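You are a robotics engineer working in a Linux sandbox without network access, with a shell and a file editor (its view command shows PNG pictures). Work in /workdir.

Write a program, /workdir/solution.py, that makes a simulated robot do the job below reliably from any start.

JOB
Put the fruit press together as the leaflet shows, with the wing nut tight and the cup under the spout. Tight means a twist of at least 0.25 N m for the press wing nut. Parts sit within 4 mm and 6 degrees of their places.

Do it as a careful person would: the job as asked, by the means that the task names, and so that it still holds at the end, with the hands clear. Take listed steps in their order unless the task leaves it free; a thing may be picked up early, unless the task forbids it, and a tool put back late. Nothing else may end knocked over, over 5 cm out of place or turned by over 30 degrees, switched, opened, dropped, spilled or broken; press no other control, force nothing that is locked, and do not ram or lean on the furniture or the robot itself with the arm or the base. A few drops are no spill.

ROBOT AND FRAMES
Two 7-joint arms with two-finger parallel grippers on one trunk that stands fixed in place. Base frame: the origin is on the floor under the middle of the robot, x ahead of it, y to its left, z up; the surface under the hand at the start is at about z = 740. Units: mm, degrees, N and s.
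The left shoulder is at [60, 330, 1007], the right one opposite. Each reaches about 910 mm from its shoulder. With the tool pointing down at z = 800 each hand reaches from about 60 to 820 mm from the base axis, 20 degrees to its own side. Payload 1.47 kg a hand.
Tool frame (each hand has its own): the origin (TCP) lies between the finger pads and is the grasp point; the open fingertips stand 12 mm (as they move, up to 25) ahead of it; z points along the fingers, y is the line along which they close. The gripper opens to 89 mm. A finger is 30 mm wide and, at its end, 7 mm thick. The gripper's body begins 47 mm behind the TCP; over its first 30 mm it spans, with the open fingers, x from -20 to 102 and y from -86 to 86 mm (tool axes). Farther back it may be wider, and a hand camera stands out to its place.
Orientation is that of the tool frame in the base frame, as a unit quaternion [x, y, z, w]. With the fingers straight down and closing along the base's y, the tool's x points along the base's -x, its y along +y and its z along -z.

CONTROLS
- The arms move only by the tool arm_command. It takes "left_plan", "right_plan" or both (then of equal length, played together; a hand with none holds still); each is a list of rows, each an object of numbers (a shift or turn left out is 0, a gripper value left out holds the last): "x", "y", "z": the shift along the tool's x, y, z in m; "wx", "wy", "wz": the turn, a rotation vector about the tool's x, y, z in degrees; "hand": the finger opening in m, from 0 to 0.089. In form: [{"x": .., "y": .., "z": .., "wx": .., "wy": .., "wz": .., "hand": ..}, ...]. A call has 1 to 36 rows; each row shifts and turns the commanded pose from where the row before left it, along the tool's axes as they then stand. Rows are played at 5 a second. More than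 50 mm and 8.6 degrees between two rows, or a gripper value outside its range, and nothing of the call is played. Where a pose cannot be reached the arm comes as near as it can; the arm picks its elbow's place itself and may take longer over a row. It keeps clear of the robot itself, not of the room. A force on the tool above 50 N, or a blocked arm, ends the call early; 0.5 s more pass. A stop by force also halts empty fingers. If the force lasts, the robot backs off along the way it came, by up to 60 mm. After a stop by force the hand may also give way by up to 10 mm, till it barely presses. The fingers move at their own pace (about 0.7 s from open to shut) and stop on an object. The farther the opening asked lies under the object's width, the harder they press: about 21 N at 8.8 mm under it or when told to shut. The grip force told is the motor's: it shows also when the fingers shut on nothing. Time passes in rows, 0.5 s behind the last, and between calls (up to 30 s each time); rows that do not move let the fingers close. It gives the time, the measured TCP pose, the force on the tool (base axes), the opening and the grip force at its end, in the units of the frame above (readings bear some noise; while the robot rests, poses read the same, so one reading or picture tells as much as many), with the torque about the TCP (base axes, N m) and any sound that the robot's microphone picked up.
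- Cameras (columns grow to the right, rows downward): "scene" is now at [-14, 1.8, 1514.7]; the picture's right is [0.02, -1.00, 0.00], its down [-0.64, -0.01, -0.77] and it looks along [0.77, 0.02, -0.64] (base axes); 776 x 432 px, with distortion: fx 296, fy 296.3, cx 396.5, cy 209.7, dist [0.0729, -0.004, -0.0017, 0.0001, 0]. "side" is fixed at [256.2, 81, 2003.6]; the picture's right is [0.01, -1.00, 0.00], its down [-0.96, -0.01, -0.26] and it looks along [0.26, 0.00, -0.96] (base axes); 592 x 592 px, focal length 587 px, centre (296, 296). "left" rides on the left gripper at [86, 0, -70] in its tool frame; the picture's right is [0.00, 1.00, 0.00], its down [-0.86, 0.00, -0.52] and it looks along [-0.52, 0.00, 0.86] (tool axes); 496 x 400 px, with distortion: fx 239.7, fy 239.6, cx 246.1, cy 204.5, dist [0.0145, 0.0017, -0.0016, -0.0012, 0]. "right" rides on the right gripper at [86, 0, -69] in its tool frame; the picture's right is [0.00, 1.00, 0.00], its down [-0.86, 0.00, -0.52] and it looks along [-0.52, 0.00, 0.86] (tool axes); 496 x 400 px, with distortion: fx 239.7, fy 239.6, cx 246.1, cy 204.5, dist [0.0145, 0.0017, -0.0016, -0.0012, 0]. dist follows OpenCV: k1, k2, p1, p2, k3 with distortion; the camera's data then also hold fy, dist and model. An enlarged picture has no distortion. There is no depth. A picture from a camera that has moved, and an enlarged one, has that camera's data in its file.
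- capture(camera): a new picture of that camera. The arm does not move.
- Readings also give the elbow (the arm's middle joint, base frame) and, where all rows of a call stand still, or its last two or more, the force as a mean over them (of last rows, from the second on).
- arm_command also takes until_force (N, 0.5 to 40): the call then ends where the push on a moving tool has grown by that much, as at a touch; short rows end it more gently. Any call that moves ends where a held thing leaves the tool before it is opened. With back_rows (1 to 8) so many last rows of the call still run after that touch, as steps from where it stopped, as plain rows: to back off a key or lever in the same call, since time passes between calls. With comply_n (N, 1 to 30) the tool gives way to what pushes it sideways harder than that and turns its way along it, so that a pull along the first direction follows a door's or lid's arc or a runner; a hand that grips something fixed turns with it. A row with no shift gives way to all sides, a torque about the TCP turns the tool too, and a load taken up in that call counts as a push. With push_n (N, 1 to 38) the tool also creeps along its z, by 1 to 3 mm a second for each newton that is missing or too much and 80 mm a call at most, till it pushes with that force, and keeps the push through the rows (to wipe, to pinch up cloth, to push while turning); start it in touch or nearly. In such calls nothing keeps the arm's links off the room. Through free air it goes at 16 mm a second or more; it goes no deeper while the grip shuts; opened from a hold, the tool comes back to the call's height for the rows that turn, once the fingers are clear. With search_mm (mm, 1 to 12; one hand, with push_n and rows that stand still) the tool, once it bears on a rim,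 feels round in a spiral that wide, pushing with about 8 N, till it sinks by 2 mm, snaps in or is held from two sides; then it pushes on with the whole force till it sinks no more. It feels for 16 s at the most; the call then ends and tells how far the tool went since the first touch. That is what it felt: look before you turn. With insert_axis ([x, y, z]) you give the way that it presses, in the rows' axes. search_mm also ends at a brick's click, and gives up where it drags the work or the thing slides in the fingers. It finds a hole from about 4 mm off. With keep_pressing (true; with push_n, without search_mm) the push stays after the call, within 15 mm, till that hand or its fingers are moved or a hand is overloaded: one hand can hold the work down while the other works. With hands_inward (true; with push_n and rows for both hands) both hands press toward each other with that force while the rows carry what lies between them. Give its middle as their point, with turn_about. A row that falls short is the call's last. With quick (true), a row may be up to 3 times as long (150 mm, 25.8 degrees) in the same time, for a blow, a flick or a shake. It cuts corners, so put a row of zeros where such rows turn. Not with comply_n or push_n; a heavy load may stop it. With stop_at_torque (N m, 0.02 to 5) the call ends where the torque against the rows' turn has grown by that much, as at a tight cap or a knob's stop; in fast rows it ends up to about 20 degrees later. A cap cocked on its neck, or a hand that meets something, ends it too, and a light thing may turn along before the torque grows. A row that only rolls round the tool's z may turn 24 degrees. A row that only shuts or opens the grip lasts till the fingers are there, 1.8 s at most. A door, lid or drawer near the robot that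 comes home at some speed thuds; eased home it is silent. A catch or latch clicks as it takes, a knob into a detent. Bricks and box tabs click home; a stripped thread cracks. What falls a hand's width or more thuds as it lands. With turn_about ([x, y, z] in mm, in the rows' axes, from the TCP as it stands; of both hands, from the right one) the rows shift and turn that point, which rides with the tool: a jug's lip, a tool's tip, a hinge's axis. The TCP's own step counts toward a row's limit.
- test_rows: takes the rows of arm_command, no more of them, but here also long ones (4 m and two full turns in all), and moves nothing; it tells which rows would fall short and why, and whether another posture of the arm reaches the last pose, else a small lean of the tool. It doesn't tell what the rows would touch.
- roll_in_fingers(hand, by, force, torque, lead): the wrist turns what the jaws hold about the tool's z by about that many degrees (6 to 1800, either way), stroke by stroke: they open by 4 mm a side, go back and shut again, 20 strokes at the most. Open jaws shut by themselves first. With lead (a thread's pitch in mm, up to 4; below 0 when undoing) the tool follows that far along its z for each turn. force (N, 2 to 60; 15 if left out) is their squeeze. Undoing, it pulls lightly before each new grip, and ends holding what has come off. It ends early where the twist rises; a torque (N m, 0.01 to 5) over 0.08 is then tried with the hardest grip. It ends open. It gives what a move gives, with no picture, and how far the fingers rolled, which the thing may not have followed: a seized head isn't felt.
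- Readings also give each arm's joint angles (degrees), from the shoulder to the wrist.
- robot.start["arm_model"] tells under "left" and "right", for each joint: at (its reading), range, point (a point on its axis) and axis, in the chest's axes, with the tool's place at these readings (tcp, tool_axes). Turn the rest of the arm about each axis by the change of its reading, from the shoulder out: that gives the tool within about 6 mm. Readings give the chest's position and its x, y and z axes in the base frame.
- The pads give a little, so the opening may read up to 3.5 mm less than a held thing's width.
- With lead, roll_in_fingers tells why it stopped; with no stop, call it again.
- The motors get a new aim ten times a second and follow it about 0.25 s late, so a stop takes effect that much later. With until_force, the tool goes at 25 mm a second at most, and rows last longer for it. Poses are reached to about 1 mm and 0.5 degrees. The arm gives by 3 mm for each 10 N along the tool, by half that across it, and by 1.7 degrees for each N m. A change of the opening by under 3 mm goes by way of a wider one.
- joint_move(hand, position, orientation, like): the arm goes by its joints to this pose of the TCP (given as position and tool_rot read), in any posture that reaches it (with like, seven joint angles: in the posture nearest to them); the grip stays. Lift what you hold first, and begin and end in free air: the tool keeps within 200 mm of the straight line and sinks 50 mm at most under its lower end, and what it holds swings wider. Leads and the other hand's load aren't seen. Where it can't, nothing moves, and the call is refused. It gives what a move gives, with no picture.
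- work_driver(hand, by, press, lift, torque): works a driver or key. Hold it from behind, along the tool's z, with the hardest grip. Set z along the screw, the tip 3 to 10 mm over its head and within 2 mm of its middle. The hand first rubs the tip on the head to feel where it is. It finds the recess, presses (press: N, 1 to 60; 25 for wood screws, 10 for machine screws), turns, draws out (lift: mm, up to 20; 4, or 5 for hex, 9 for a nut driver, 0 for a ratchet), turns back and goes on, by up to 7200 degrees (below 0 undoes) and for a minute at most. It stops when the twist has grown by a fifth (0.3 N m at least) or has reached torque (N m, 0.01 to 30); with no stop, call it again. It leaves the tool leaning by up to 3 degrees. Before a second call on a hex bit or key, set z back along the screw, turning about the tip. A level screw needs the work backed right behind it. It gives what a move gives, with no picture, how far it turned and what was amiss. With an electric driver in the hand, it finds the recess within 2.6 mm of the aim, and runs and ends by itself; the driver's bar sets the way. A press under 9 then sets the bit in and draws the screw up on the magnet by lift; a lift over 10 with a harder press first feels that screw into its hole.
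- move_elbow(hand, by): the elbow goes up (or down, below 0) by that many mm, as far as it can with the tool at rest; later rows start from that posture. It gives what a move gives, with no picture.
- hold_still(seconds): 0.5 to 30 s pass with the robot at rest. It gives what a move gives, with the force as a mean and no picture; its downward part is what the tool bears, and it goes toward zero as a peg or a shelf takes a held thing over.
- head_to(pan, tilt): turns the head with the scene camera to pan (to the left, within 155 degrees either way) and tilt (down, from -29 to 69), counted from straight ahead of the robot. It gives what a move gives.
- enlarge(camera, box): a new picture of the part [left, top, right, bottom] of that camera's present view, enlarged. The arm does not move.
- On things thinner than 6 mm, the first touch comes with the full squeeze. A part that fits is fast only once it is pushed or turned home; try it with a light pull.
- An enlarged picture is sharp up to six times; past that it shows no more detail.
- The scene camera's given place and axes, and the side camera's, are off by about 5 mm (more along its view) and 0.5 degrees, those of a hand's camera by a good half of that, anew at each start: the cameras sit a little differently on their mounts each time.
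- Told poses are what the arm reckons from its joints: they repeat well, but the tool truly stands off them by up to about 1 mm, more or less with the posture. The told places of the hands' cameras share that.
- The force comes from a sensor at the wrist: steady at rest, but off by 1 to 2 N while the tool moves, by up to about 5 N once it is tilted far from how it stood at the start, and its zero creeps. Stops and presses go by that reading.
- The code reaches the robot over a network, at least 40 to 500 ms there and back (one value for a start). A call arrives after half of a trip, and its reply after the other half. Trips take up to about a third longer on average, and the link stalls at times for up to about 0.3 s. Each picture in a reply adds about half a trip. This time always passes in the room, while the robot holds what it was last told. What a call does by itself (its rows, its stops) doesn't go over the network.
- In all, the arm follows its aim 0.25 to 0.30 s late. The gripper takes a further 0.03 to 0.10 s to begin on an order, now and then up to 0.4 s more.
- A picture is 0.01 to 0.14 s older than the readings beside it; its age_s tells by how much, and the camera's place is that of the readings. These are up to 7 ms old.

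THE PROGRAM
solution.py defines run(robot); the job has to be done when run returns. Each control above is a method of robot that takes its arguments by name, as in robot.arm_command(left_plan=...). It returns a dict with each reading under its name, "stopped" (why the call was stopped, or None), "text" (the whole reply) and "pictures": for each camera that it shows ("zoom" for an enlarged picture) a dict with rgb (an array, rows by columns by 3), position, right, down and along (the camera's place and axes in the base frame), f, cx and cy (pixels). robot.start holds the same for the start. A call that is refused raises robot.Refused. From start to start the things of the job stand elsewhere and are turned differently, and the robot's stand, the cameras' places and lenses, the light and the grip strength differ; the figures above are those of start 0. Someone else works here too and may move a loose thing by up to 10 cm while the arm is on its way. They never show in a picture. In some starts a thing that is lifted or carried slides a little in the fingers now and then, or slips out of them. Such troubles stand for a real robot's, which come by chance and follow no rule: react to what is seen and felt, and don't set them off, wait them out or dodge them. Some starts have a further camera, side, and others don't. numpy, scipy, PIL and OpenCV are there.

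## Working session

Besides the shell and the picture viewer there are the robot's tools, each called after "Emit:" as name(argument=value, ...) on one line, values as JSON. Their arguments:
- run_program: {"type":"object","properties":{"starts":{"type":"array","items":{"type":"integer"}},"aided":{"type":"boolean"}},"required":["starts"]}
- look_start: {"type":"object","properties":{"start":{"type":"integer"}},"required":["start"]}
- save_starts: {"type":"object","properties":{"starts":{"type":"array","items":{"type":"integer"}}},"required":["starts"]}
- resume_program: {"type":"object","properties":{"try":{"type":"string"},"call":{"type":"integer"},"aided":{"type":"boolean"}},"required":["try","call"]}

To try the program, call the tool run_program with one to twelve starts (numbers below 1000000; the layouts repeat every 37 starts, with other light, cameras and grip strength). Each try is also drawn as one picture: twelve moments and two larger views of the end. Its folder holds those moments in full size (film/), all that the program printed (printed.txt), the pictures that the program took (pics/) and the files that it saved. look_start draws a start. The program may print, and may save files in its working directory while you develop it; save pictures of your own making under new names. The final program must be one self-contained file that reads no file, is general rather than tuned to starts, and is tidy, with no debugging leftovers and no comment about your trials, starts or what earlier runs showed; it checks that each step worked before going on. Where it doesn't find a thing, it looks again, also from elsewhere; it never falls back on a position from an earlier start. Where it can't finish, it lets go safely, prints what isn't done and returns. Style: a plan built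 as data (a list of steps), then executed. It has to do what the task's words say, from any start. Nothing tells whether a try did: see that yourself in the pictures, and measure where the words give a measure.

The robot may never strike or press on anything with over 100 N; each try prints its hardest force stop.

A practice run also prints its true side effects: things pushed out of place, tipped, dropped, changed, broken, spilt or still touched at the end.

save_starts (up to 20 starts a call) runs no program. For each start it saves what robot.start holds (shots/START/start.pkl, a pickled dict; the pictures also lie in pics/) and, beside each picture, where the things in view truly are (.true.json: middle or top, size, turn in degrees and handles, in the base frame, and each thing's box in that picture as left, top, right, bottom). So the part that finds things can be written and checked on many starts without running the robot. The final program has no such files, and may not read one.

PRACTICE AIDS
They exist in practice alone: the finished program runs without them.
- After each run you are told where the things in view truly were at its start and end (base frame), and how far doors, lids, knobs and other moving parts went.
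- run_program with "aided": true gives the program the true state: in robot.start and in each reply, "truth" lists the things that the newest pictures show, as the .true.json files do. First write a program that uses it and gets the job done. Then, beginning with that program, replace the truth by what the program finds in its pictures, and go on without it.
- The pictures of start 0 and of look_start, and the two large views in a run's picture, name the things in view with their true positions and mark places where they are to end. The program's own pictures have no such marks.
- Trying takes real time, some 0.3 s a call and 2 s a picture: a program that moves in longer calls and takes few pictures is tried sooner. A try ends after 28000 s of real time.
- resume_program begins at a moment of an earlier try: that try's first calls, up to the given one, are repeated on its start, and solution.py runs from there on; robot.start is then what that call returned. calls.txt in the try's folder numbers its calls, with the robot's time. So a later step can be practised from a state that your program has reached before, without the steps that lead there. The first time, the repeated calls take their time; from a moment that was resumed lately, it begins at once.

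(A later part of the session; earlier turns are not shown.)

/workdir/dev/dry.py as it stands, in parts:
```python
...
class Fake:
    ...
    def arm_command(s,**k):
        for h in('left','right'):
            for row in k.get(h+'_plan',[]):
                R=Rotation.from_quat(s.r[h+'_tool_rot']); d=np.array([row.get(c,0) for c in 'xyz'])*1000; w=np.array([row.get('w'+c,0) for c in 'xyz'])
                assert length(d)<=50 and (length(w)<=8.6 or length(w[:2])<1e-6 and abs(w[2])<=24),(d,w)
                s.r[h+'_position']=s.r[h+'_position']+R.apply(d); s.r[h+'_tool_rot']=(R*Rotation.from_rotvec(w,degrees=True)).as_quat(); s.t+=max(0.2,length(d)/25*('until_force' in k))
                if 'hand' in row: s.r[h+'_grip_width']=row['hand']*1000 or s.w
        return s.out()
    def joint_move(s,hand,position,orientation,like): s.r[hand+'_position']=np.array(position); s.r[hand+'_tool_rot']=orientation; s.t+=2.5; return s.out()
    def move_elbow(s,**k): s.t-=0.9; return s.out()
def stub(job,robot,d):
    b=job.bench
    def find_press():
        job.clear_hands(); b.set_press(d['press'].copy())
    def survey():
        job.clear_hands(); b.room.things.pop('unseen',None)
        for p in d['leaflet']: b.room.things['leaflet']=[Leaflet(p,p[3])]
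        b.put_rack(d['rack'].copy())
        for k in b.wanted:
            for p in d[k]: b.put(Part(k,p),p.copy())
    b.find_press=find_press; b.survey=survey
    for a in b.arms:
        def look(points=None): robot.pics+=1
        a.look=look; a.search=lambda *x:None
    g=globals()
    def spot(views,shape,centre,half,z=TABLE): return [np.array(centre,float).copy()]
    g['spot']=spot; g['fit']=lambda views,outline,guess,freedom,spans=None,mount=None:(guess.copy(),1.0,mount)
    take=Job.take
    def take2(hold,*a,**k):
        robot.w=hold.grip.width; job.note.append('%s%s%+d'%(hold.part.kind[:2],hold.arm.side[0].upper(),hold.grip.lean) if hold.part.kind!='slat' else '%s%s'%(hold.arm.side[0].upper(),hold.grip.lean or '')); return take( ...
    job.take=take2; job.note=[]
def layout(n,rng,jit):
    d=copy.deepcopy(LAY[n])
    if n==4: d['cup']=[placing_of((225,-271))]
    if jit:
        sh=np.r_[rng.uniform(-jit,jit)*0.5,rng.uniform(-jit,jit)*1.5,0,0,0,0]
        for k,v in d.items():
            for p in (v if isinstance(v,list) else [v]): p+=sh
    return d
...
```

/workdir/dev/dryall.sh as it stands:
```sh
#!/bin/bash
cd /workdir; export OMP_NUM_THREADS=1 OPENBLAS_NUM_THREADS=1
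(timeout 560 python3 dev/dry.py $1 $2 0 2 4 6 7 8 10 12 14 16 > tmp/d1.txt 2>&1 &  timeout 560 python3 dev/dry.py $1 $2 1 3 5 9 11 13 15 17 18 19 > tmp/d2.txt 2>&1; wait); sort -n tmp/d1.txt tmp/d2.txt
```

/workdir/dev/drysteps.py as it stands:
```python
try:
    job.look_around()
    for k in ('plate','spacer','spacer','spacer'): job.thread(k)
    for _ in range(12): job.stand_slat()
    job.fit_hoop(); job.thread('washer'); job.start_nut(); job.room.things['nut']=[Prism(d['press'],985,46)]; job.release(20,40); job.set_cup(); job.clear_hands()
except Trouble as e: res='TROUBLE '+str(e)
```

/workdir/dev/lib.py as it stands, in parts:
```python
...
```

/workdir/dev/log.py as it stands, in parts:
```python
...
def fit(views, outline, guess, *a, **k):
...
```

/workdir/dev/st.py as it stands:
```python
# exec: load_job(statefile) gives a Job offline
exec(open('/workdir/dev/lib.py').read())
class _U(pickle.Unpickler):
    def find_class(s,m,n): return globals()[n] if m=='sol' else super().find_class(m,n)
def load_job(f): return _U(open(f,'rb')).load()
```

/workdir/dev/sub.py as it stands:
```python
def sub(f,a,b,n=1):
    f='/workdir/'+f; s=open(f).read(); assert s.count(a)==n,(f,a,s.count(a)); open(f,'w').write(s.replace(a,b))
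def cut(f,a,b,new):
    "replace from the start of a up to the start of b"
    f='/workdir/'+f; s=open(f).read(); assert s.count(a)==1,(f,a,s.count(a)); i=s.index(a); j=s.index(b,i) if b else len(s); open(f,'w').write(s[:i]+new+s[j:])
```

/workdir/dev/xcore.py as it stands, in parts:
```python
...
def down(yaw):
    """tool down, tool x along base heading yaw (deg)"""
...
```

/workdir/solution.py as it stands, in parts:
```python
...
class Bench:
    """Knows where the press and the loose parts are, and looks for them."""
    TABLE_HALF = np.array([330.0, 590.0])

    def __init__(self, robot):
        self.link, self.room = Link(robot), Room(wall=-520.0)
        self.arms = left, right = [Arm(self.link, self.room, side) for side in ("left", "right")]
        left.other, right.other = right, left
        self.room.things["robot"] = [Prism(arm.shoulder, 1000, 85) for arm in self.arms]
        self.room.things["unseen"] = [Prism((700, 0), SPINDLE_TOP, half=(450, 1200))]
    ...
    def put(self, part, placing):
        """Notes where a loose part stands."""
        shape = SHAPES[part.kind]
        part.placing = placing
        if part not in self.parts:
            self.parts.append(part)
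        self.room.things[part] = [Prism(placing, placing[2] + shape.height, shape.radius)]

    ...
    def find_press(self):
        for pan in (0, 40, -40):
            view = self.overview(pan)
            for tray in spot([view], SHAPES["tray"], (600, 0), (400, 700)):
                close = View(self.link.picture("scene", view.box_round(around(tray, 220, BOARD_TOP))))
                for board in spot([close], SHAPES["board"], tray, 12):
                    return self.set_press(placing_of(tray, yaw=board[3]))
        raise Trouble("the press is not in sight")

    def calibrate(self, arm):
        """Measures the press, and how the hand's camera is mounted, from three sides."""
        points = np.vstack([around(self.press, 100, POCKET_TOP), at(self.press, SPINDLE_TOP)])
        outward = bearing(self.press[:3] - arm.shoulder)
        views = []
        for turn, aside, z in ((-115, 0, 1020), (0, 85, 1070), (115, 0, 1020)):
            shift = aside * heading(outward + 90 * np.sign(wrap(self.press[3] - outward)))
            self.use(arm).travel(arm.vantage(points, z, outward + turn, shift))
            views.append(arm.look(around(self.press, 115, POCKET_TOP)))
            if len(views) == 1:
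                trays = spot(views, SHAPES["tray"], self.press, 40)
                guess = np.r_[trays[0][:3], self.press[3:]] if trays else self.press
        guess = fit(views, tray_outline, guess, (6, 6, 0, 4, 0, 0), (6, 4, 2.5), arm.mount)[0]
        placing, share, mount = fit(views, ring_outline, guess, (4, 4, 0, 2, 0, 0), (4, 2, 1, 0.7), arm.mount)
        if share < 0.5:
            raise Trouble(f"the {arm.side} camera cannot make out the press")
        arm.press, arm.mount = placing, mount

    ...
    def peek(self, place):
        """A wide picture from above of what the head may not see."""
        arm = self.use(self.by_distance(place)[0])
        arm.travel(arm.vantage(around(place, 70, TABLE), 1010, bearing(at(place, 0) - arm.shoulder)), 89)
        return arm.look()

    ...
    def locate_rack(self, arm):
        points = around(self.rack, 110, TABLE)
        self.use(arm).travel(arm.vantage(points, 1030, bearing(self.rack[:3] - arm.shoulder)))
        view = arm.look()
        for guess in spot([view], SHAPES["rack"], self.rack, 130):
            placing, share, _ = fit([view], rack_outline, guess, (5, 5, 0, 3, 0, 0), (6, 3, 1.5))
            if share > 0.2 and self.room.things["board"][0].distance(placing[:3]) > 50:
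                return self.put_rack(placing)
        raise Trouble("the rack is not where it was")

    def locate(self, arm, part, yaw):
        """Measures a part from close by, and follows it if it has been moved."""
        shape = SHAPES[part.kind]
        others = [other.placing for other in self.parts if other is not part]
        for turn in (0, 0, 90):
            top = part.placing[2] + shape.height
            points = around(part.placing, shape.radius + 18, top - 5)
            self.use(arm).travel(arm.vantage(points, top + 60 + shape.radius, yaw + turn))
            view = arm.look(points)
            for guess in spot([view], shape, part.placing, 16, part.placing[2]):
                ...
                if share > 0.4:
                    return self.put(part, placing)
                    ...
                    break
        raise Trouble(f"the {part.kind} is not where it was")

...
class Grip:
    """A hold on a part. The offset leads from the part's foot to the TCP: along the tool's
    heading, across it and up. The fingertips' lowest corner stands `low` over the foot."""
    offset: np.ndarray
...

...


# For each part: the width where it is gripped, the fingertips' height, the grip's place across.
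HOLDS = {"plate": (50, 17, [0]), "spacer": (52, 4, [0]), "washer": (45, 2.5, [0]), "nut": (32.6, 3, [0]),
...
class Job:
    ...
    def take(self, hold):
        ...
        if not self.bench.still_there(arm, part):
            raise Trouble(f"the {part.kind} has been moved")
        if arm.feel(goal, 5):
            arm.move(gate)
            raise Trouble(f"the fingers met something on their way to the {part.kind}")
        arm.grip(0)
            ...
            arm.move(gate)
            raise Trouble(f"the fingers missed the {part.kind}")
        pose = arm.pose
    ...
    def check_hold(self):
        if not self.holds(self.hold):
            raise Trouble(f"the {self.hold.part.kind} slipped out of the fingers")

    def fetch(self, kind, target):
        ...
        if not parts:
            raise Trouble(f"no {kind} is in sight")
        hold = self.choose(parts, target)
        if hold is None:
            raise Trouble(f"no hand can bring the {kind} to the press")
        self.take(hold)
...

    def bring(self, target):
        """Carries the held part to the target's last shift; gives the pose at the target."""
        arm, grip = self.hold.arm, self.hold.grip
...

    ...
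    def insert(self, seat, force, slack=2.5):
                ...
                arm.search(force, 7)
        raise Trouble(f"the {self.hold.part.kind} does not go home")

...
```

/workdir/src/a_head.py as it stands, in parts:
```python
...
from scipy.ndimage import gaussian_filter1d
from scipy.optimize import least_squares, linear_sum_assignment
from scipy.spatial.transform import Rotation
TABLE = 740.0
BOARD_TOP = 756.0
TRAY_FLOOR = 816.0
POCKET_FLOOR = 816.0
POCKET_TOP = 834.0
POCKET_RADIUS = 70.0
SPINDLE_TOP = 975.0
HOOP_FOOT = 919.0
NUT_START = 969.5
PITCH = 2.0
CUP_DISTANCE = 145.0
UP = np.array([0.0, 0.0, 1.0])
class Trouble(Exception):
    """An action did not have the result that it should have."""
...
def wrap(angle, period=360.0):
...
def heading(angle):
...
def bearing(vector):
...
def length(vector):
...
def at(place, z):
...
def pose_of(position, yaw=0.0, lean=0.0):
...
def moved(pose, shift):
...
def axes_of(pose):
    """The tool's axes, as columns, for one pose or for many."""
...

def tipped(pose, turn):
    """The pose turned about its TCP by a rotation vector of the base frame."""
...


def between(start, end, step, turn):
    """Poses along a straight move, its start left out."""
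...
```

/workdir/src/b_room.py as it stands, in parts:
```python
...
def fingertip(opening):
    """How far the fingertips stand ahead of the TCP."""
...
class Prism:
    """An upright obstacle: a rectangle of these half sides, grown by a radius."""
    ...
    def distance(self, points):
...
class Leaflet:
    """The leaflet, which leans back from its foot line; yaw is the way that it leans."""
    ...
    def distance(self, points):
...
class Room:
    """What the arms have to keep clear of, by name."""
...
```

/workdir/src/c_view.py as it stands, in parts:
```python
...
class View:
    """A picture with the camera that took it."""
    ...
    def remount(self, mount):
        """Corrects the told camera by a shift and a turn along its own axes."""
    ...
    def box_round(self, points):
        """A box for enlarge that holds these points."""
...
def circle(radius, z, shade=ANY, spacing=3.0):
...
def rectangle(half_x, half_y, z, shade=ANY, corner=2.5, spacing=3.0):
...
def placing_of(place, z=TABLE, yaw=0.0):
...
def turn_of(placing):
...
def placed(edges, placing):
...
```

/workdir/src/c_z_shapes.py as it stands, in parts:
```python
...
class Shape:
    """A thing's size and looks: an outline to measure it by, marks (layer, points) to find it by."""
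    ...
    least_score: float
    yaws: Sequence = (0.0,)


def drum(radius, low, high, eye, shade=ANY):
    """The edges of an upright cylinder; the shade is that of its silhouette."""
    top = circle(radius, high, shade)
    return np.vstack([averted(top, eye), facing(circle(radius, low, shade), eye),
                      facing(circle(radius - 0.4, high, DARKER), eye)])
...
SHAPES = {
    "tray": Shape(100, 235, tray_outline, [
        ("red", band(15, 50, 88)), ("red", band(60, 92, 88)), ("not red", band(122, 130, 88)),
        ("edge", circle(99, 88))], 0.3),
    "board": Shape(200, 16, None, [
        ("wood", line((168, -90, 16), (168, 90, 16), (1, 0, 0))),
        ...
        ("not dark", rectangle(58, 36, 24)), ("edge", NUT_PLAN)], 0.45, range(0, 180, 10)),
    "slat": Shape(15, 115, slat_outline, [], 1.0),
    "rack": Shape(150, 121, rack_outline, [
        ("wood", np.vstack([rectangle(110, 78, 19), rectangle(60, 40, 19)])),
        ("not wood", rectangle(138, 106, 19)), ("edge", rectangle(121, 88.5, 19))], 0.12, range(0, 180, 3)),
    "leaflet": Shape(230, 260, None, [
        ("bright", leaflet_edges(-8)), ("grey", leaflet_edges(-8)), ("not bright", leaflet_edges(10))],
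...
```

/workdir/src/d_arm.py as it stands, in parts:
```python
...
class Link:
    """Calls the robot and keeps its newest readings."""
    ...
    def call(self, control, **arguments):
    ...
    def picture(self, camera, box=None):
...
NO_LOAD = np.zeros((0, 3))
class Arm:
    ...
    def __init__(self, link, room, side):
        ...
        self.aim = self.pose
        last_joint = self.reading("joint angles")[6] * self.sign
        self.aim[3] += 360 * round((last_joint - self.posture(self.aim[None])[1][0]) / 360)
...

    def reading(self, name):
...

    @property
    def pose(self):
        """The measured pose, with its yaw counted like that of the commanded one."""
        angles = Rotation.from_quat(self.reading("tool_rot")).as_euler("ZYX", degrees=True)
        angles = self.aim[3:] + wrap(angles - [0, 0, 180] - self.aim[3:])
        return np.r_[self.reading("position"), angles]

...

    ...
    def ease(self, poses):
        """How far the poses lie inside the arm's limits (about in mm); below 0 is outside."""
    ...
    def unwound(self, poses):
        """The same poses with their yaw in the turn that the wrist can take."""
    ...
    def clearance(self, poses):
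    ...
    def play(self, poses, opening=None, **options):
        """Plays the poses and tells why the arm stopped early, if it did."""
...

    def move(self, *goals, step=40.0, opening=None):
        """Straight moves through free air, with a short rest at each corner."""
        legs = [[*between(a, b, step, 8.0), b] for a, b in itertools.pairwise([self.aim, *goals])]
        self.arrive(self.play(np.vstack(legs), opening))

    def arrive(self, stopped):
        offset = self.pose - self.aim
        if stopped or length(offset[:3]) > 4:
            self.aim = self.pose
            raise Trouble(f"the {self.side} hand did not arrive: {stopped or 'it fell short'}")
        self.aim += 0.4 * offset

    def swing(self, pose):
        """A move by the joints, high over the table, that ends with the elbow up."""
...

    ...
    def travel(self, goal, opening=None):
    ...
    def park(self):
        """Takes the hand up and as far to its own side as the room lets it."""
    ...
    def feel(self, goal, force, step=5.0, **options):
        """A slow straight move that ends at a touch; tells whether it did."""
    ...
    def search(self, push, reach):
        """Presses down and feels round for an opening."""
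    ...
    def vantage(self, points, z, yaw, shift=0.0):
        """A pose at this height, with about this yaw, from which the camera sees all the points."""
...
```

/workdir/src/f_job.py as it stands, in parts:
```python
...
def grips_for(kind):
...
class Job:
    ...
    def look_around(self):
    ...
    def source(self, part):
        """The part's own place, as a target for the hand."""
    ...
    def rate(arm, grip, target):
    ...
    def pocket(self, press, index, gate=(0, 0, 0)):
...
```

```bash
cd /workdir; cut -c1-250 runs/018_start1/log.txt | sed -n '12,200p' | grep -v "r n10 \|until_f.: 6"
```

```text
  #276 t503 r n15  p[461.0, -90.8, 1013.2] e[30.   0.5 -0.1] F[0.1, -0.1, -2.3] M[0.01, 0.01, 0.01] w33.9  
  #277 t506 r n8 {'until_f': 4} p[460.3, -89.9, 1000.1] e[30.1  0.5 -0.1] F[0.5, 0.4, -2.1] M[-0.02, -0.01, 0.05] w33.9 row 7: TOUCH 
foot [460.01 -90.99 971.  ]
  #278 t510 r n18  p[460.1, -90.3, 999.5] e[-99.8   0.6   0. ] F[-3.6, -0.4, -0.1] M[-0.03, 0.04, 0.05] w33.9  
  #279 t511 r n3 {'until_f': 5} p[460.1, -90.3, 999.5] e[-100.1    0.6    0. ] F[-0.9, 0.2, -3.7] M[-0.01, 0.04, 0.04] w33.9 row 3: TOUCH 
pull True
  #280 t512 r n1  p[461.3, -90.5, 999.5] e[-100.1    0.6    0. ] F[0.1, -0.2, 0.2] M[0.02, 0.02, 0.01] w46.5  
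  #281 t513 r n2  p[460.6, -90.9, 1039.3] e[-100.1    0.6    0. ] F[0.3, 0.0, 0.2] M[0.0, 0.04, 0.0] w46.5  
tool axis [ 0.12  0.07 -0.99] out 30.852720855362588
  #282 t518 r n23  p[460.8, -90.7, 1034.9] e[58.1 -7.1 -3.5] F[0.5, 0.4, 0.3] M[-0.07, 0.07, 0.01] w46.5  
  #284 t523 r n6 {'stop_at': 0.2} p[461.0, -91.2, 992.8] e[-69.    1.4   7.8] F[0.0, -0.4, -0.3] M[-0.07, 0.08, 0.03] w46.8  
turned 233.05189626784585 start 58.0 end -69.05189626784583
  #285 t526 r n11  p[460.9, -91.0, 1035.1] e[135.3   2.   -7.8] F[0.5, 0.5, 0.1] M[-0.08, 0.08, 0.01] w46.5  
  #287 t530 r n9 {'stop_at': 0.2} p[460.7, -90.6, 993.1] e[-69.3   1.5   7.8] F[0.3, -0.9, -0.3] M[-0.08, 0.05, 0.04] w46.5  
turned 413.05189626784585 start 134.94810373215415 end -69.05189626784583
  #288 t533 r n11  p[461.0, -90.4, 1035.4] e[135.2   1.9  -7.6] F[0.5, 0.1, 0.2] M[-0.01, 0.07, 0.01] w46.5  
  #290 t538 r n9 {'stop_at': 0.2} p[460.8, -90.3, 993.5] e[-69.2   1.3   8. ] F[0.2, -0.5, -0.1] M[-0.05, 0.05, 0.03] w46.5  
turned 593.0518962678459 start 134.94810373215415 end -69.05189626784583
  #291 t541 r n11  p[460.4, -90.0, 1035.2] e[135.1   2.2  -7.7] F[0.8, 0.3, 0.1] M[-0.06, 0.1, 0.01] w46.5  
  #293 t546 r n9 {'stop_at': 0.2} p[460.5, -90.2, 993.7] e[-69.    1.3   7.9] F[-0.4, -1.3, 0.4] M[-0.05, 0.15, 0.05] w46.8  
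turned 773.0518962678459 start 134.94810373215415 end -69.05189626784583
  #294 t549 r n11  p[461.3, -90.4, 1035.7] e[135.3   1.8  -7.8] F[0.3, 0.4, 0.4] M[-0.07, 0.04, 0.0] w46.5  
  #296 t554 r n9 {'stop_at': 0.2} p[460.6, -89.9, 993.5] e[-69.2   1.4   7.9] F[0.3, -0.1, 0.3] M[0.0, 0.05, 0.02] w46.5  
turned 953.0518962678459 start 134.94810373215415 end -69.05189626784583
  #297 t556 r n11  p[460.6, -90.1, 1035.1] e[135.    1.8  -7.7] F[0.6, 0.4, 0.1] M[-0.05, 0.08, 0.0] w46.5  
  #299 t561 r n9 {'stop_at': 0.2} p[460.9, -90.3, 993.0] e[-69.2   1.5   7.9] F[1.0, -1.6, -1.3] M[-0.09, 0.04, 0.05] w46.5  
turned 1133.051896267846 start 134.94810373215415 end -69.05189626784583
  #300 t564 r n11  p[461.1, -90.0, 1035.6] e[135.2   2.1  -7.9] F[0.4, 0.1, 0.1] M[-0.02, 0.06, 0.01] w46.5  
  #302 t569 r n9 {'stop_at': 0.2} p[460.8, -89.6, 993.9] e[-68.9   1.1   7.9] F[0.1, -0.9, 1.0] M[-0.11, 0.11, 0.05] w46.8  
turned 1313.051896267846 start 134.94810373215415 end -69.05189626784583
  #303 t572 r n11  p[461.0, -90.1, 1036.0] e[135.1   2.   -7.9] F[0.7, 0.4, 0.2] M[-0.07, 0.09, 0.01] w46.5  
  #305 t576 r n9 {'stop_at': 0.2} p[460.6, -89.5, 993.9] e[-69.3   1.5   8. ] F[0.5, 0.4, 0.3] M[-0.05, 0.07, 0.01] w46.5  
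turned 1493.051896267846 start 134.94810373215415 end -69.05189626784583
  #306 t579 r n11  p[460.9, -89.2, 1036.0] e[135.    2.   -7.8] F[0.6, 0.2, 0.2] M[-0.03, 0.08, 0.0] w46.5  
  #308 t584 r n9 {'stop_at': 0.2} p[460.7, -89.1, 994.2] e[-69.2   1.5   8. ] F[0.5, 0.5, 0.3] M[-0.08, 0.07, 0.0] w46.5  
turned 1673.051896267846 start 134.94810373215415 end -69.05189626784583
  #309 t587 r n11  p[461.4, -89.1, 1036.1] e[135.1   2.   -7.5] F[0.6, 0.4, 0.3] M[-0.07, 0.09, 0.0] w46.5  
  #311 t592 r n9 {'stop_at': 0.2} p[460.2, -88.8, 994.5] e[-69.2   1.5   7.9] F[0.3, -0.7, 0.2] M[-0.06, 0.1, 0.04] w46.8  
turned 1853.051896267846 start 134.94810373215415 end -69.05189626784583
  #312 t595 r n11  p[460.8, -89.2, 1036.3] e[135.2   2.2  -7.7] F[0.4, 0.4, 0.2] M[-0.06, 0.06, 0.0] w46.5  
  #314 t605 r n35 {'stop_at': 0.2} p[461.1, -88.7, 994.3] e[-68.8   1.3   7.7] F[0.0, -0.3, 0.4] M[-0.05, 0.13, 0.02] w46.8  
turned 2033.051896267846 start 134.94810373215415 end -69.05189626784583
  #315 t608 r n11  p[460.6, -88.9, 1036.5] e[135.2   2.   -7.9] F[0.5, 0.3, 0.4] M[-0.06, 0.07, 0.01] w46.5  
  #317 t616 r n35 {'stop_at': 0.2} p[461.7, -90.0, 994.4] e[-25.2  -4.5   6.7] F[0.4, 0.3, 0.1] M[-0.04, 0.05, 0.0] w46.5 row 29: the torque grew by the amount asked; the commanded pose is now the measured one 
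turned 2169.088589896424 start 134.94810373215415 end -25.088589896423592
  #318 enlarge {'camera': 'right', 'box': [159, 165, 358, 325]}
  #319 t618 r n4  p[461.9, -90.3, 994.2] e[-28.9  -4.2   6.8] F[0.6, -0.4, 0.3] M[-0.09, 0.06, 0.07] w46.8  
  #320 t619 r n4  p[462.0, -90.4, 994.2] e[-32.5  -3.9   7. ] F[0.9, -0.2, 0.3] M[-0.23, 0.16, 0.28] w47.7  
  #321 t621 r n4  p[462.0, -90.5, 994.4] e[-36.2  -3.1   7.4] F[0.5, -0.3, 0.4] M[-0.19, -0.09, 0.37] w48.0  
  #322 t622 r n4  p[462.2, -90.6, 994.3] e[-40.2  -2.9   7.4] F[1.7, -2.2, 0.2] M[-0.26, -0.06, 0.5] w48.3  
  #323 t624 r n4  p[462.2, -90.8, 994.2] e[-43.8  -2.5   7.6] F[1.6, -2.3, 0.4] M[-0.29, -0.1, 0.63] w48.3  
  #324 t625 r n4  p[462.2, -91.0, 994.2] e[-47.4  -2.1   7.7] F[1.6, -2.3, 0.3] M[-0.38, -0.11, 0.77] w48.9  
  #325 t626 r n4  p[462.2, -91.2, 994.0] e[-51.2  -1.9   7.8] F[1.8, -3.0, 0.3] M[-0.45, -0.13, 0.99] w49.2  
  #326 t628 r n4  p[462.2, -91.4, 994.0] e[-54.6  -1.3   7.8] F[0.5, -5.4, 1.0] M[-0.65, 0.1, 1.34] w50.1  
  #327 t629 r n4  p[462.2, -91.5, 993.9] e[-58.2  -0.7   7.6] F[4.1, -4.3, 0.3] M[-0.65, 0.39, 1.46] w50.4  
  #328 t631 r n4  p[462.1, -91.7, 993.9] e[-61.8  -0.4   7.4] F[1.6, -5.4, 1.1] M[-0.76, 0.27, 1.7] w51.3  
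  #329 t632 r n4  p[462.0, -91.8, 994.1] e[-65.    0.1   7.3] F[5.0, -4.3, 0.3] M[-0.68, -0.01, 1.79] w51.9  
  #330 t634 r n4  p[461.9, -91.9, 994.0] e[-68.7   0.6   7. ] F[3.7, -4.3, 0.3] M[-0.8, 0.04, 2.04] w52.5  
  #331 t635 r n4  p[461.8, -92.0, 993.9] e[-72.1   0.8   6.9] F[0.1, -5.8, 2.0] M[-0.97, 0.54, 2.76] w53.1  
  #332 t637 r n4  p[461.6, -92.0, 993.8] e[-75.4   0.9   6.7] F[1.1, -6.4, 2.0] M[-1.01, 0.66, 3.11] w53.7  
  #333 enlarge {'camera': 'right', 'box': [157, 160, 358, 323]}
```

```bash
cd /workdir
cat > tmp/t9.py <<'E'
import sys
__name__='x'; exec(open('/workdir/dev/dry.py').read())
for n in (9,18,7):
    d=layout(n,None,0); robot=Fake(n); job=robot.job=Job(robot); stub(job,robot,d); job.look_around()
    b=job.bench; print(n,d['press'][:4],d['rack'][:4])
    holds=[(a,g) for a in b.arms for g in grips_for('slat')]
    for a,g in holds:
        print(a.side[0],'%3d'%g.lean,'take',' '.join('%3d'%max(-99,job.rate(a,g,job.source(s))[0]) for s in b.slats),'| put',' '.join('%3d'%max(-99,job.rate(a,g,job.pocket(b.press,i))[0]) for i in range(12)))
E
python3 tmp/t9.py
```

```text
9 [673.22  -0.71 740.   165.  ] [697.   300.33 740.   -97.  ]
l   0 take  35  35  35  35  35  35  35  35  -7   0   5   4 | put  35  35   5 -28 -57 -74 -75 -60 -32   1  33  35
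l -12 take  35  35  35  35  35  35  35  35   1   5   4   5 | put  35  35  35  24 -20 -61 -64 -25  19  35  35  35
l -25 take  35  35  35  35  35  35  35  35   7   7   1   4 | put  35  35  27  35  17 -47 -54  10  35  26  35  35
l -38 take  35  35  35  35  35  35  35  35  11   6  -3   1 | put  35  35 -12   3  35 -37 -46  35   8 -15  30  35
l  20 take  35  35  35  35  35  35  35  35   5   6   2   5 | put  35  35  -4  14   3 -52 -58  -2  22 -13  35  35
l  32 take  35  35  35  35  35  35  35  35   9   6   0   2 | put  35  35   4  18  34 -41 -50  26  23  -2  35  35
l  40 take  35  35  35  35  35  35  35  35  11   6  -3   0 | put  35  35 -17  -1  35 -35 -45  35   4 -21  29  35
r   0 take -99 -99 -99 -75 -99 -99 -99 -99 -99 -99 -99 -99 | put  35  35  35  33   2 -31 -59 -74 -73 -56 -27   6
r -12 take -99 -99 -78 -32 -99 -99 -99 -77 -99 -99 -99 -99 | put  35  35  35  35  35  20 -24 -64 -60 -19  25  35
r -25 take -99 -80 -34   9 -99 -99 -78 -37 -99 -99 -99 -87 | put  35  35  35  35  26  35  10 -54 -47  18  35  27
r -38 take -92 -45   0  35 -99 -88 -46  -6 -99 -99 -95 -57 | put  35  35  35  30 -16   8  35 -46 -36  35   2 -12
r  20 take -99 -97 -50  -6 -99 -99 -94 -52 -99 -99 -99 -99 | put  35  35  35  35 -14  23  -2 -57 -51   4  14  -3
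r  32 take -99 -59 -14  27 -99 -99 -59 -19 -99 -99 -99 -69 | put  35  35  35  35  -3  23  26 -49 -40  35  18   4
r  40 take -87 -40   3  35 -99 -84 -42  -2 -99 -99 -91 -53 | put  35  35  35  28 -21   4  35 -45 -34  35  -1 -17
18 [ 672.39   34.07  740.   -166.  ] [544.92 329.75 740.   -78.  ]
l   0 take  35  35  35  35  35  35  35  35  35  35  35  35 | put  35  24  -9 -39 -57 -60 -47 -20  13  35  35  35
l -12 take  35  35  35  35  35  35  35  35  35  35  35  35 | put  35  35  35   0 -40 -52 -14  30  35  35  35  35
l -25 take  35  35  35  35  35  35  35  35  35  35  35  35 | put  35  25  32  35 -24 -46  17  35  23  35  35  35
l -38 take  35  35  35  35  35  35  35  35  35  35  35  35 | put  35 -10  -4  35 -11 -41  35  12 -20  22  35  35
l  20 take  35  35  35  35  35  35  35  35  35  35  35  35 | put  35   5   7  25 -30 -48   5  32 -23  35  35  35
l  32 take  35  35  35  35  35  35  35  35  35  35  35  35 | put  35   4  11  35 -17 -43  32  25 -17  28  35  35
l  40 take  35  35  35  35  35  35  35  35  35  35  35  35 | put  35 -15  -9  35  -9 -40  35   9 -26  20  35  35
r   0 take -99 -83 -41  -2 -99 -99 -90 -53 -99 -99 -99 -99 | put  35  35  21  -9 -43 -72 -89 -90 -75 -47 -13  18
r -12 take -85 -43  -4  32 -99 -91 -54 -21 -99 -99 -99 -76 | put  35  35  35  35   9 -34 -75 -79 -39   4  35  35
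r -25 take -44  -4  31  35 -92 -55 -20   9 -99 -99 -76 -47 | put  35  35  35  30  35   3 -62 -69  -4  35  30  35
r -38 take -12  24  35  35 -62 -26   5  31 -99 -81 -51 -25 | put  35  35  35 -10   5  33 -51 -61  23  11 -13  31
r  20 take -59 -18  18  35 -99 -68 -33  -1 -99 -99 -87 -57 | put  35  35  35  -4  13 -10 -67 -73 -17  21 -13  35
r  32 take -25  12  35  35 -75 -38  -5  22 -99 -92 -61 -34 | put  35  35  35   7  21  20 -56 -65  12  26  -3  35
r  40 take  -8  27  35  35 -58 -23   8  34 -99 -78 -48 -22 | put  35  35  35 -15   1  35 -50 -60  27   7 -19  30
7 [ 665.5 -120.   740.  -180. ] [626.75 135.   740.   -93.  ]
l   0 take  35  35  35  35  35  35  35  35  35  35  35  15 | put -13 -41 -76 -99 -99 -99 -99 -94 -60 -27  -4   0
l -12 take  35  35  35  35  35  35  35  35  35  35  35  34 | put  22  11 -20 -64 -99 -99 -89 -44  -4  19  18   6
l -25 take  35  35  35  35  35  35  35  35  35  35  35  35 | put  35  35  35 -21 -88 -99 -59   5  35  35  35  10
l -38 take  35  35  35  35  35  35  35  35  35  35  35  35 | put  35   4   4  12 -72 -99 -33  32  -5  25  35  13
l  20 take  35  35  35  35  35  35  35  32  35  35  35  35 | put  35  12  -5 -37 -95 -99 -70 -13 -31  35  32   9
l  32 take  35  35  35  35  35  35  35  35  35  35  35  35 | put  35  20   6  -1 -79 -99 -44  28 -30  35  35  12
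l  40 take  35  35  35  35  35  35  35  35  35  35  35  35 | put  35   0  -1  17 -70 -99 -30  28 -27  22  35  14
r   0 take -45   0  35  35 -87 -45  -5  30 -99 -93 -56 -21 | put  35  35  35  35  26  -2 -20 -22  -9  17  35  35
r -12 take  -2  35  35  35 -47  -7  29  35 -95 -57 -23   7 | put  35  35  35  35  35  35  -5 -14  23  35  35  35
r -25 take  35  35  35  35  -7  28  35  35 -58 -23   8  35 | put  35  35  35  19  26  35   9  -7  35  34  17  35
r -38 take  33  31  33  35  21  35  35  35 -29   3  30  35 | put  35  35  35 -16  -7  35  20  -1  35   6 -25  21
r  20 take  23  35  35  35 -22  15  35  35 -71 -35  -2  25 | put  35  35  35   3  12  35   4  -9  35  33 -21  35
r  32 take  35  35  35  35   9  35  35  35 -41  -7  21  24 | put  35  35  35  -1   6  35  16  -3  35  17 -13  26
r  40 take  31  31  33  35  24  35  35  35 -25   6  33  15 | put  35  35  35 -19 -11  35  22   0  35   3 -27  20
```

```bash
cd /workdir && python3 - <<'E'
exec(open('dev/sub.py').read())
cut('src/a_head.py','def tipped(','def between(start','''def tipped(pose, tilt, pivot):
    """The pose turned about the pivot by a rotation vector of the base frame."""
    if not np.any(tilt):
        return pose
    turn = Rotation.from_rotvec(tilt, degrees=True)
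    angles = (turn * Rotation.from_matrix(axes_of(pose))).as_euler("ZYX", degrees=True) - [0, 0, 180]
    return np.r_[pivot + turn.apply(pose[:3] - pivot), pose[3:] + wrap(angles - pose[3:])]


def sweep(first, last, step):
    """Evenly spaced values up to the last, the first left out."""
    return np.linspace(first, last, 1 + max(1, math.ceil(abs(last - first) / step)))[1:]


''')
sub('src/a_head.py',"from scipy.optimize import least_squares, linear_sum_assignment","from scipy.optimize import least_squares")
sub('src/a_head.py',"""TRAY_FLOOR = 816.0
POCKET_FLOOR = 816.0
""","""TRAY_FLOOR = 816.0
""")
sub('src/a_head.py',"NUT_START = 969.5\n","NUT_START = 969.5\nNUT_SEAT = 958.0\n")
# ---- shapes
sub('src/c_z_shapes.py',"""    yaws: Sequence = (0.0,)
""","""    yaws: Sequence = (0.0,)
    half: tuple = (0.0, 0.0)

    def solid(self, placing):
        radius = 0.0 if any(self.half) else self.radius
        return Prism(placing, placing[2] + self.height, radius, self.half, placing[3])
""")
sub('src/c_z_shapes.py','"slat": Shape(15, 115, slat_outline, [], 1.0),','"slat": Shape(15, 115, slat_outline, [], 1.0, half=(14.5, 5)),')
sub('src/c_z_shapes.py','''"rack": Shape(150, 121, rack_outline, [''','''"rack": Shape(150, 19, rack_outline, [''')
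sub('src/c_z_shapes.py','''("not wood", rectangle(138, 106, 19)), ("edge", rectangle(121, 88.5, 19))], 0.12, range(0, 180, 3)),''','''("not wood", rectangle(138, 106, 19)), ("edge", rectangle(121, 88.5, 19))],
        0.12, range(0, 180, 3), (121, 89)),''')
# ---- arm
cut('src/d_arm.py','    def move(self','    def swing(self','''    def move(self, *goals, step=40.0, opening=None):
        """Straight moves through free air, with a short rest at each corner."""
        legs = [[*between(a, b, step, 8.0), b] for a, b in itertools.pairwise([self.aim, *goals])]
        self.arrive(self.play(np.vstack(legs), opening))

    def arrive(self, stopped):
        offset = self.pose - self.aim
        if stopped or length(offset[:3]) > 4:
            self.aim = self.pose
            raise Trouble(f"the {self.side} hand did not arrive: {stopped or 'it fell short'}")
        self.aim += 0.4 * offset

''')
sub('src/d_arm.py','''    @property
    def force(self):
        return self.reading("force")
''','''    @property
    def twist(self):
        """The torque with which the hand turns clockwise about its own axis."""
        return -float(self.reading("moment") @ axes_of(self.aim)[:, 2])
''')
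E
cat > src/e_bench.py <<'E'


# ---------------------------------------------------------------------------- finding things

@dataclass(eq=False)
class Part:
    """A loose part. A slat in the rack has a slot: its place in the rack's own frame."""
    kind: str
    placing: np.ndarray = None
    slot: tuple = None


SLOTS = [(x, y, 6.0) for y in (-66, 0, 66) for x in (-90, -30, 30, 90)]
PRESS_SOLIDS = ("board", "tray", "stack", "basket")


def around(place, radius, z):
    return circle(radius, z)[::3, :3] + at(place, 0)


class Bench:
    """Knows where the press and the loose parts are, and looks for them."""
    TABLE_HALF = np.array([330.0, 590.0])

    def __init__(self, robot):
        self.link, self.room = Link(robot), Room(wall=-520.0)
        self.arms = left, right = [Arm(self.link, self.room, side) for side in ("left", "right")]
        left.other, right.other = right, left
        self.room.things.update(
            robot=[Prism(arm.shoulder, 1000, 85) for arm in self.arms], stack=[], basket=[],
            unseen=[Prism((700, 0), SPINDLE_TOP, half=(450, 1200))])
        self.press = self.head_mount = self.rack = None
        self.wanted = {"plate": 1, "spacer": 3, "hoop": 1, "washer": 1, "nut": 1, "cup": 1}
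        self.parts = [Part("slat", slot=slot) for slot in SLOTS]
        self.on_table = []

    def loose(self, kind):
        return [part for part in self.parts if part.kind == kind]

    def put(self, part, placing):
        """Notes where a loose part stands."""
        part.placing = placing
        if part not in self.parts:
            self.parts.append(part)
        self.room.things[part] = [SHAPES[part.kind].solid(placing)]
        self.on_table.append(placing[:2])

    def forget(self, part):
        self.parts.remove(part)
        self.room.things.pop(part, None)

    def in_rack(self, slot):
        return self.rack + np.r_[turn_of(self.rack) @ slot, 0, 0, 0]

    def put_rack(self, placing):
        if self.rack is not None:
            placing[3] = self.rack[3] + wrap(placing[3] - self.rack[3], 180)
        self.rack = placing
        self.room.things["rack"] = [SHAPES["rack"].solid(placing)]
        for slat in self.parts:
            if slat.slot is not None:
                self.put(slat, self.in_rack(slat.slot))

    def on_press(self, points):
        solids = [solid for name in PRESS_SOLIDS for solid in self.room.things[name]]
        return any(solid.distance(points).min() < 0 for solid in solids)

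    def free_places(self, shape):
        """Placings on the table, between the things seen on it, with room for the shape."""
        low, high = np.min(self.on_table, axis=0), np.max(self.on_table, axis=0)
        places = np.array([(x, y, TABLE + 5) for x in np.arange(low[0], high[0], 40)
                           for y in np.arange(low[1], high[1], 40)])
        gaps = self.room.clearance(places[:, None], np.array([shape.radius]), ("table",))
        return [placing_of(place) for place in places[gaps > 20]]

    def use(self, arm):
        arm.other.park()
        if abs(arm.reading("joint angles")[2]) > 80:
            arm.park()
        return arm

    def by_distance(self, place):
        return sorted(self.arms, key=lambda arm: length(arm.shoulder[:2] - place[:2]))

    # ---- the press

    def overview(self, pan):
        for arm in self.arms:
            arm.park()
        self.link.call("head_to", pan=float(pan), tilt=55.0)
        return View(self.link.picture("scene"), self.head_mount)

    def set_press(self, placing):
        self.press = placing
        self.room.wall = min(placing[1] - 780, -520.0)
        self.room.things["spindle"] = [Prism(placing, SPINDLE_TOP, 7)]
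        self.room.things["tray"] = [
            Prism(placing, POCKET_TOP, 100),
            Prism(placing[:3] + 115 * heading(placing[3]), POCKET_TOP - 8, half=(16, 13), yaw=placing[3])]
        self.room.things["board"] = [
            Prism(placing[:3] + 37.5 * heading(placing[3]), BOARD_TOP, half=(143, 105), yaw=placing[3])]

    def find_press(self):
        for pan in (0, 40, -40):
            view = self.overview(pan)
            for tray in spot([view], SHAPES["tray"], (600, 0), (400, 700)):
                close = View(self.link.picture("scene", view.box_round(around(tray, 220, BOARD_TOP))))
                for board in spot([close], SHAPES["board"], tray, 12):
                    return self.set_press(placing_of(tray, yaw=board[3]))
        raise Trouble("the press is not in sight")

    def calibrate(self, arm):
        """Measures the press, and how the hand's camera is mounted, from three sides."""
        points = np.vstack([around(self.press, 100, POCKET_TOP), at(self.press, SPINDLE_TOP)])
        outward = bearing(self.press[:3] - arm.shoulder)
        views = []
        for turn, aside, z in ((-115, 0, 1020), (0, 85, 1070), (115, 0, 1020)):
            shift = aside * heading(outward + 90 * np.sign(wrap(self.press[3] - outward)))
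            self.use(arm).travel(arm.vantage(points, z, outward + turn, shift))
            views.append(arm.look(around(self.press, 115, POCKET_TOP)))
            if len(views) == 1:
                trays = spot(views, SHAPES["tray"], self.press, 40)
                guess = np.r_[trays[0][:3], self.press[3:]] if trays else self.press
        guess = fit(views, tray_outline, guess, (6, 6, 0, 4, 0, 0), (6, 4, 2.5), arm.mount)[0]
        placing, share, mount = fit(views, ring_outline, guess, (4, 4, 0, 2, 0, 0), (4, 2, 1, 0.7), arm.mount)
        if share < 0.5:
            raise Trouble(f"the {arm.side} camera cannot make out the press")
        arm.press, arm.mount = placing, mount

    def measure_press(self):
        near, far = self.by_distance(self.press)
        if near.press is None:
            self.calibrate(near)
            self.set_press(near.press)
        if far.press is None and length(far.shoulder[:2] - self.press[:2]) < 830:
            self.calibrate(far)

    # ---- the loose things

    def survey(self):
        """Finds the leaflet, the rack and the parts on the table anew."""
        whole = self.overview(bearing(self.press[:3]))
        if self.head_mount is None:
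            for tray in spot([whole], SHAPES["tray"], self.press, 40)[:1]:
                self.head_mount = np.r_[(self.press - tray)[:3] @ whole.axes, 0, 0, 0]
                whole.remount(self.head_mount)
        for placing in spot([whole], SHAPES["leaflet"], self.press[:2] + (220, 0), (180, 350))[:1]:
            self.room.things["leaflet"] = [Leaflet(placing, placing[3])]
        views = []
        for side in (1, -1):
            corners = [(x, side * y, 0) for x in (-270, 300) for y in (0, self.TABLE_HALF[1])]
            box = whole.box_round(self.press[:3] + corners)
            views.append(View(self.link.picture("scene", box), self.head_mount))
        for part in [part for part in self.parts if part.kind != "slat"]:
            self.forget(part)
        for placing in spot(views, SHAPES["rack"], self.press, self.TABLE_HALF):
            if self.room.things["board"][0].distance(placing[:3]) > 50:
                self.put_rack(placing)
                break
        if self.rack is None:
            raise Trouble("the rack is not in sight")
        self.gather(views)
        self.room.things.pop("unseen", None)
        for offset in itertools.product((160, -150), (0, 240, -240, 460, -460)):
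            if self.missing():
                self.gather([self.peek(self.press[:2] + offset)])

    def peek(self, place):
        """A wide picture from above of what the head may not see."""
        arm = self.use(self.by_distance(place)[0])
        arm.travel(arm.vantage(around(place, 70, TABLE), 1010, bearing(at(place, 0) - arm.shoulder)), 89)
        return arm.look()

    def missing(self):
        return [kind for kind, count in self.wanted.items() if len(self.loose(kind)) < count]

    def gather(self, views):
        for kind in self.missing():
            for placing in spot(views, SHAPES[kind], self.press, self.TABLE_HALF):
                hidden = self.on_press(np.linspace(at(placing, TABLE + SHAPES[kind].height), views[0].eye, 80))
                free = all(length(placing[:2] - part.placing[:2]) > 35 for part in self.parts)
                if free and not hidden and kind in self.missing():
                    self.put(Part(kind), placing)

    def locate_rack(self, arm):
        points = around(self.rack, 110, TABLE)
        self.use(arm).travel(arm.vantage(points, 1030, bearing(self.rack[:3] - arm.shoulder)))
        view = arm.look()
        for guess in spot([view], SHAPES["rack"], self.rack, 130):
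            placing, share, _ = fit([view], rack_outline, guess, (5, 5, 0, 3, 0, 0), (6, 3, 1.5))
            if share > 0.2 and self.room.things["board"][0].distance(placing[:3]) > 50:
                return self.put_rack(placing)
        raise Trouble("the rack is not where it was")

    def locate(self, arm, part, yaw):
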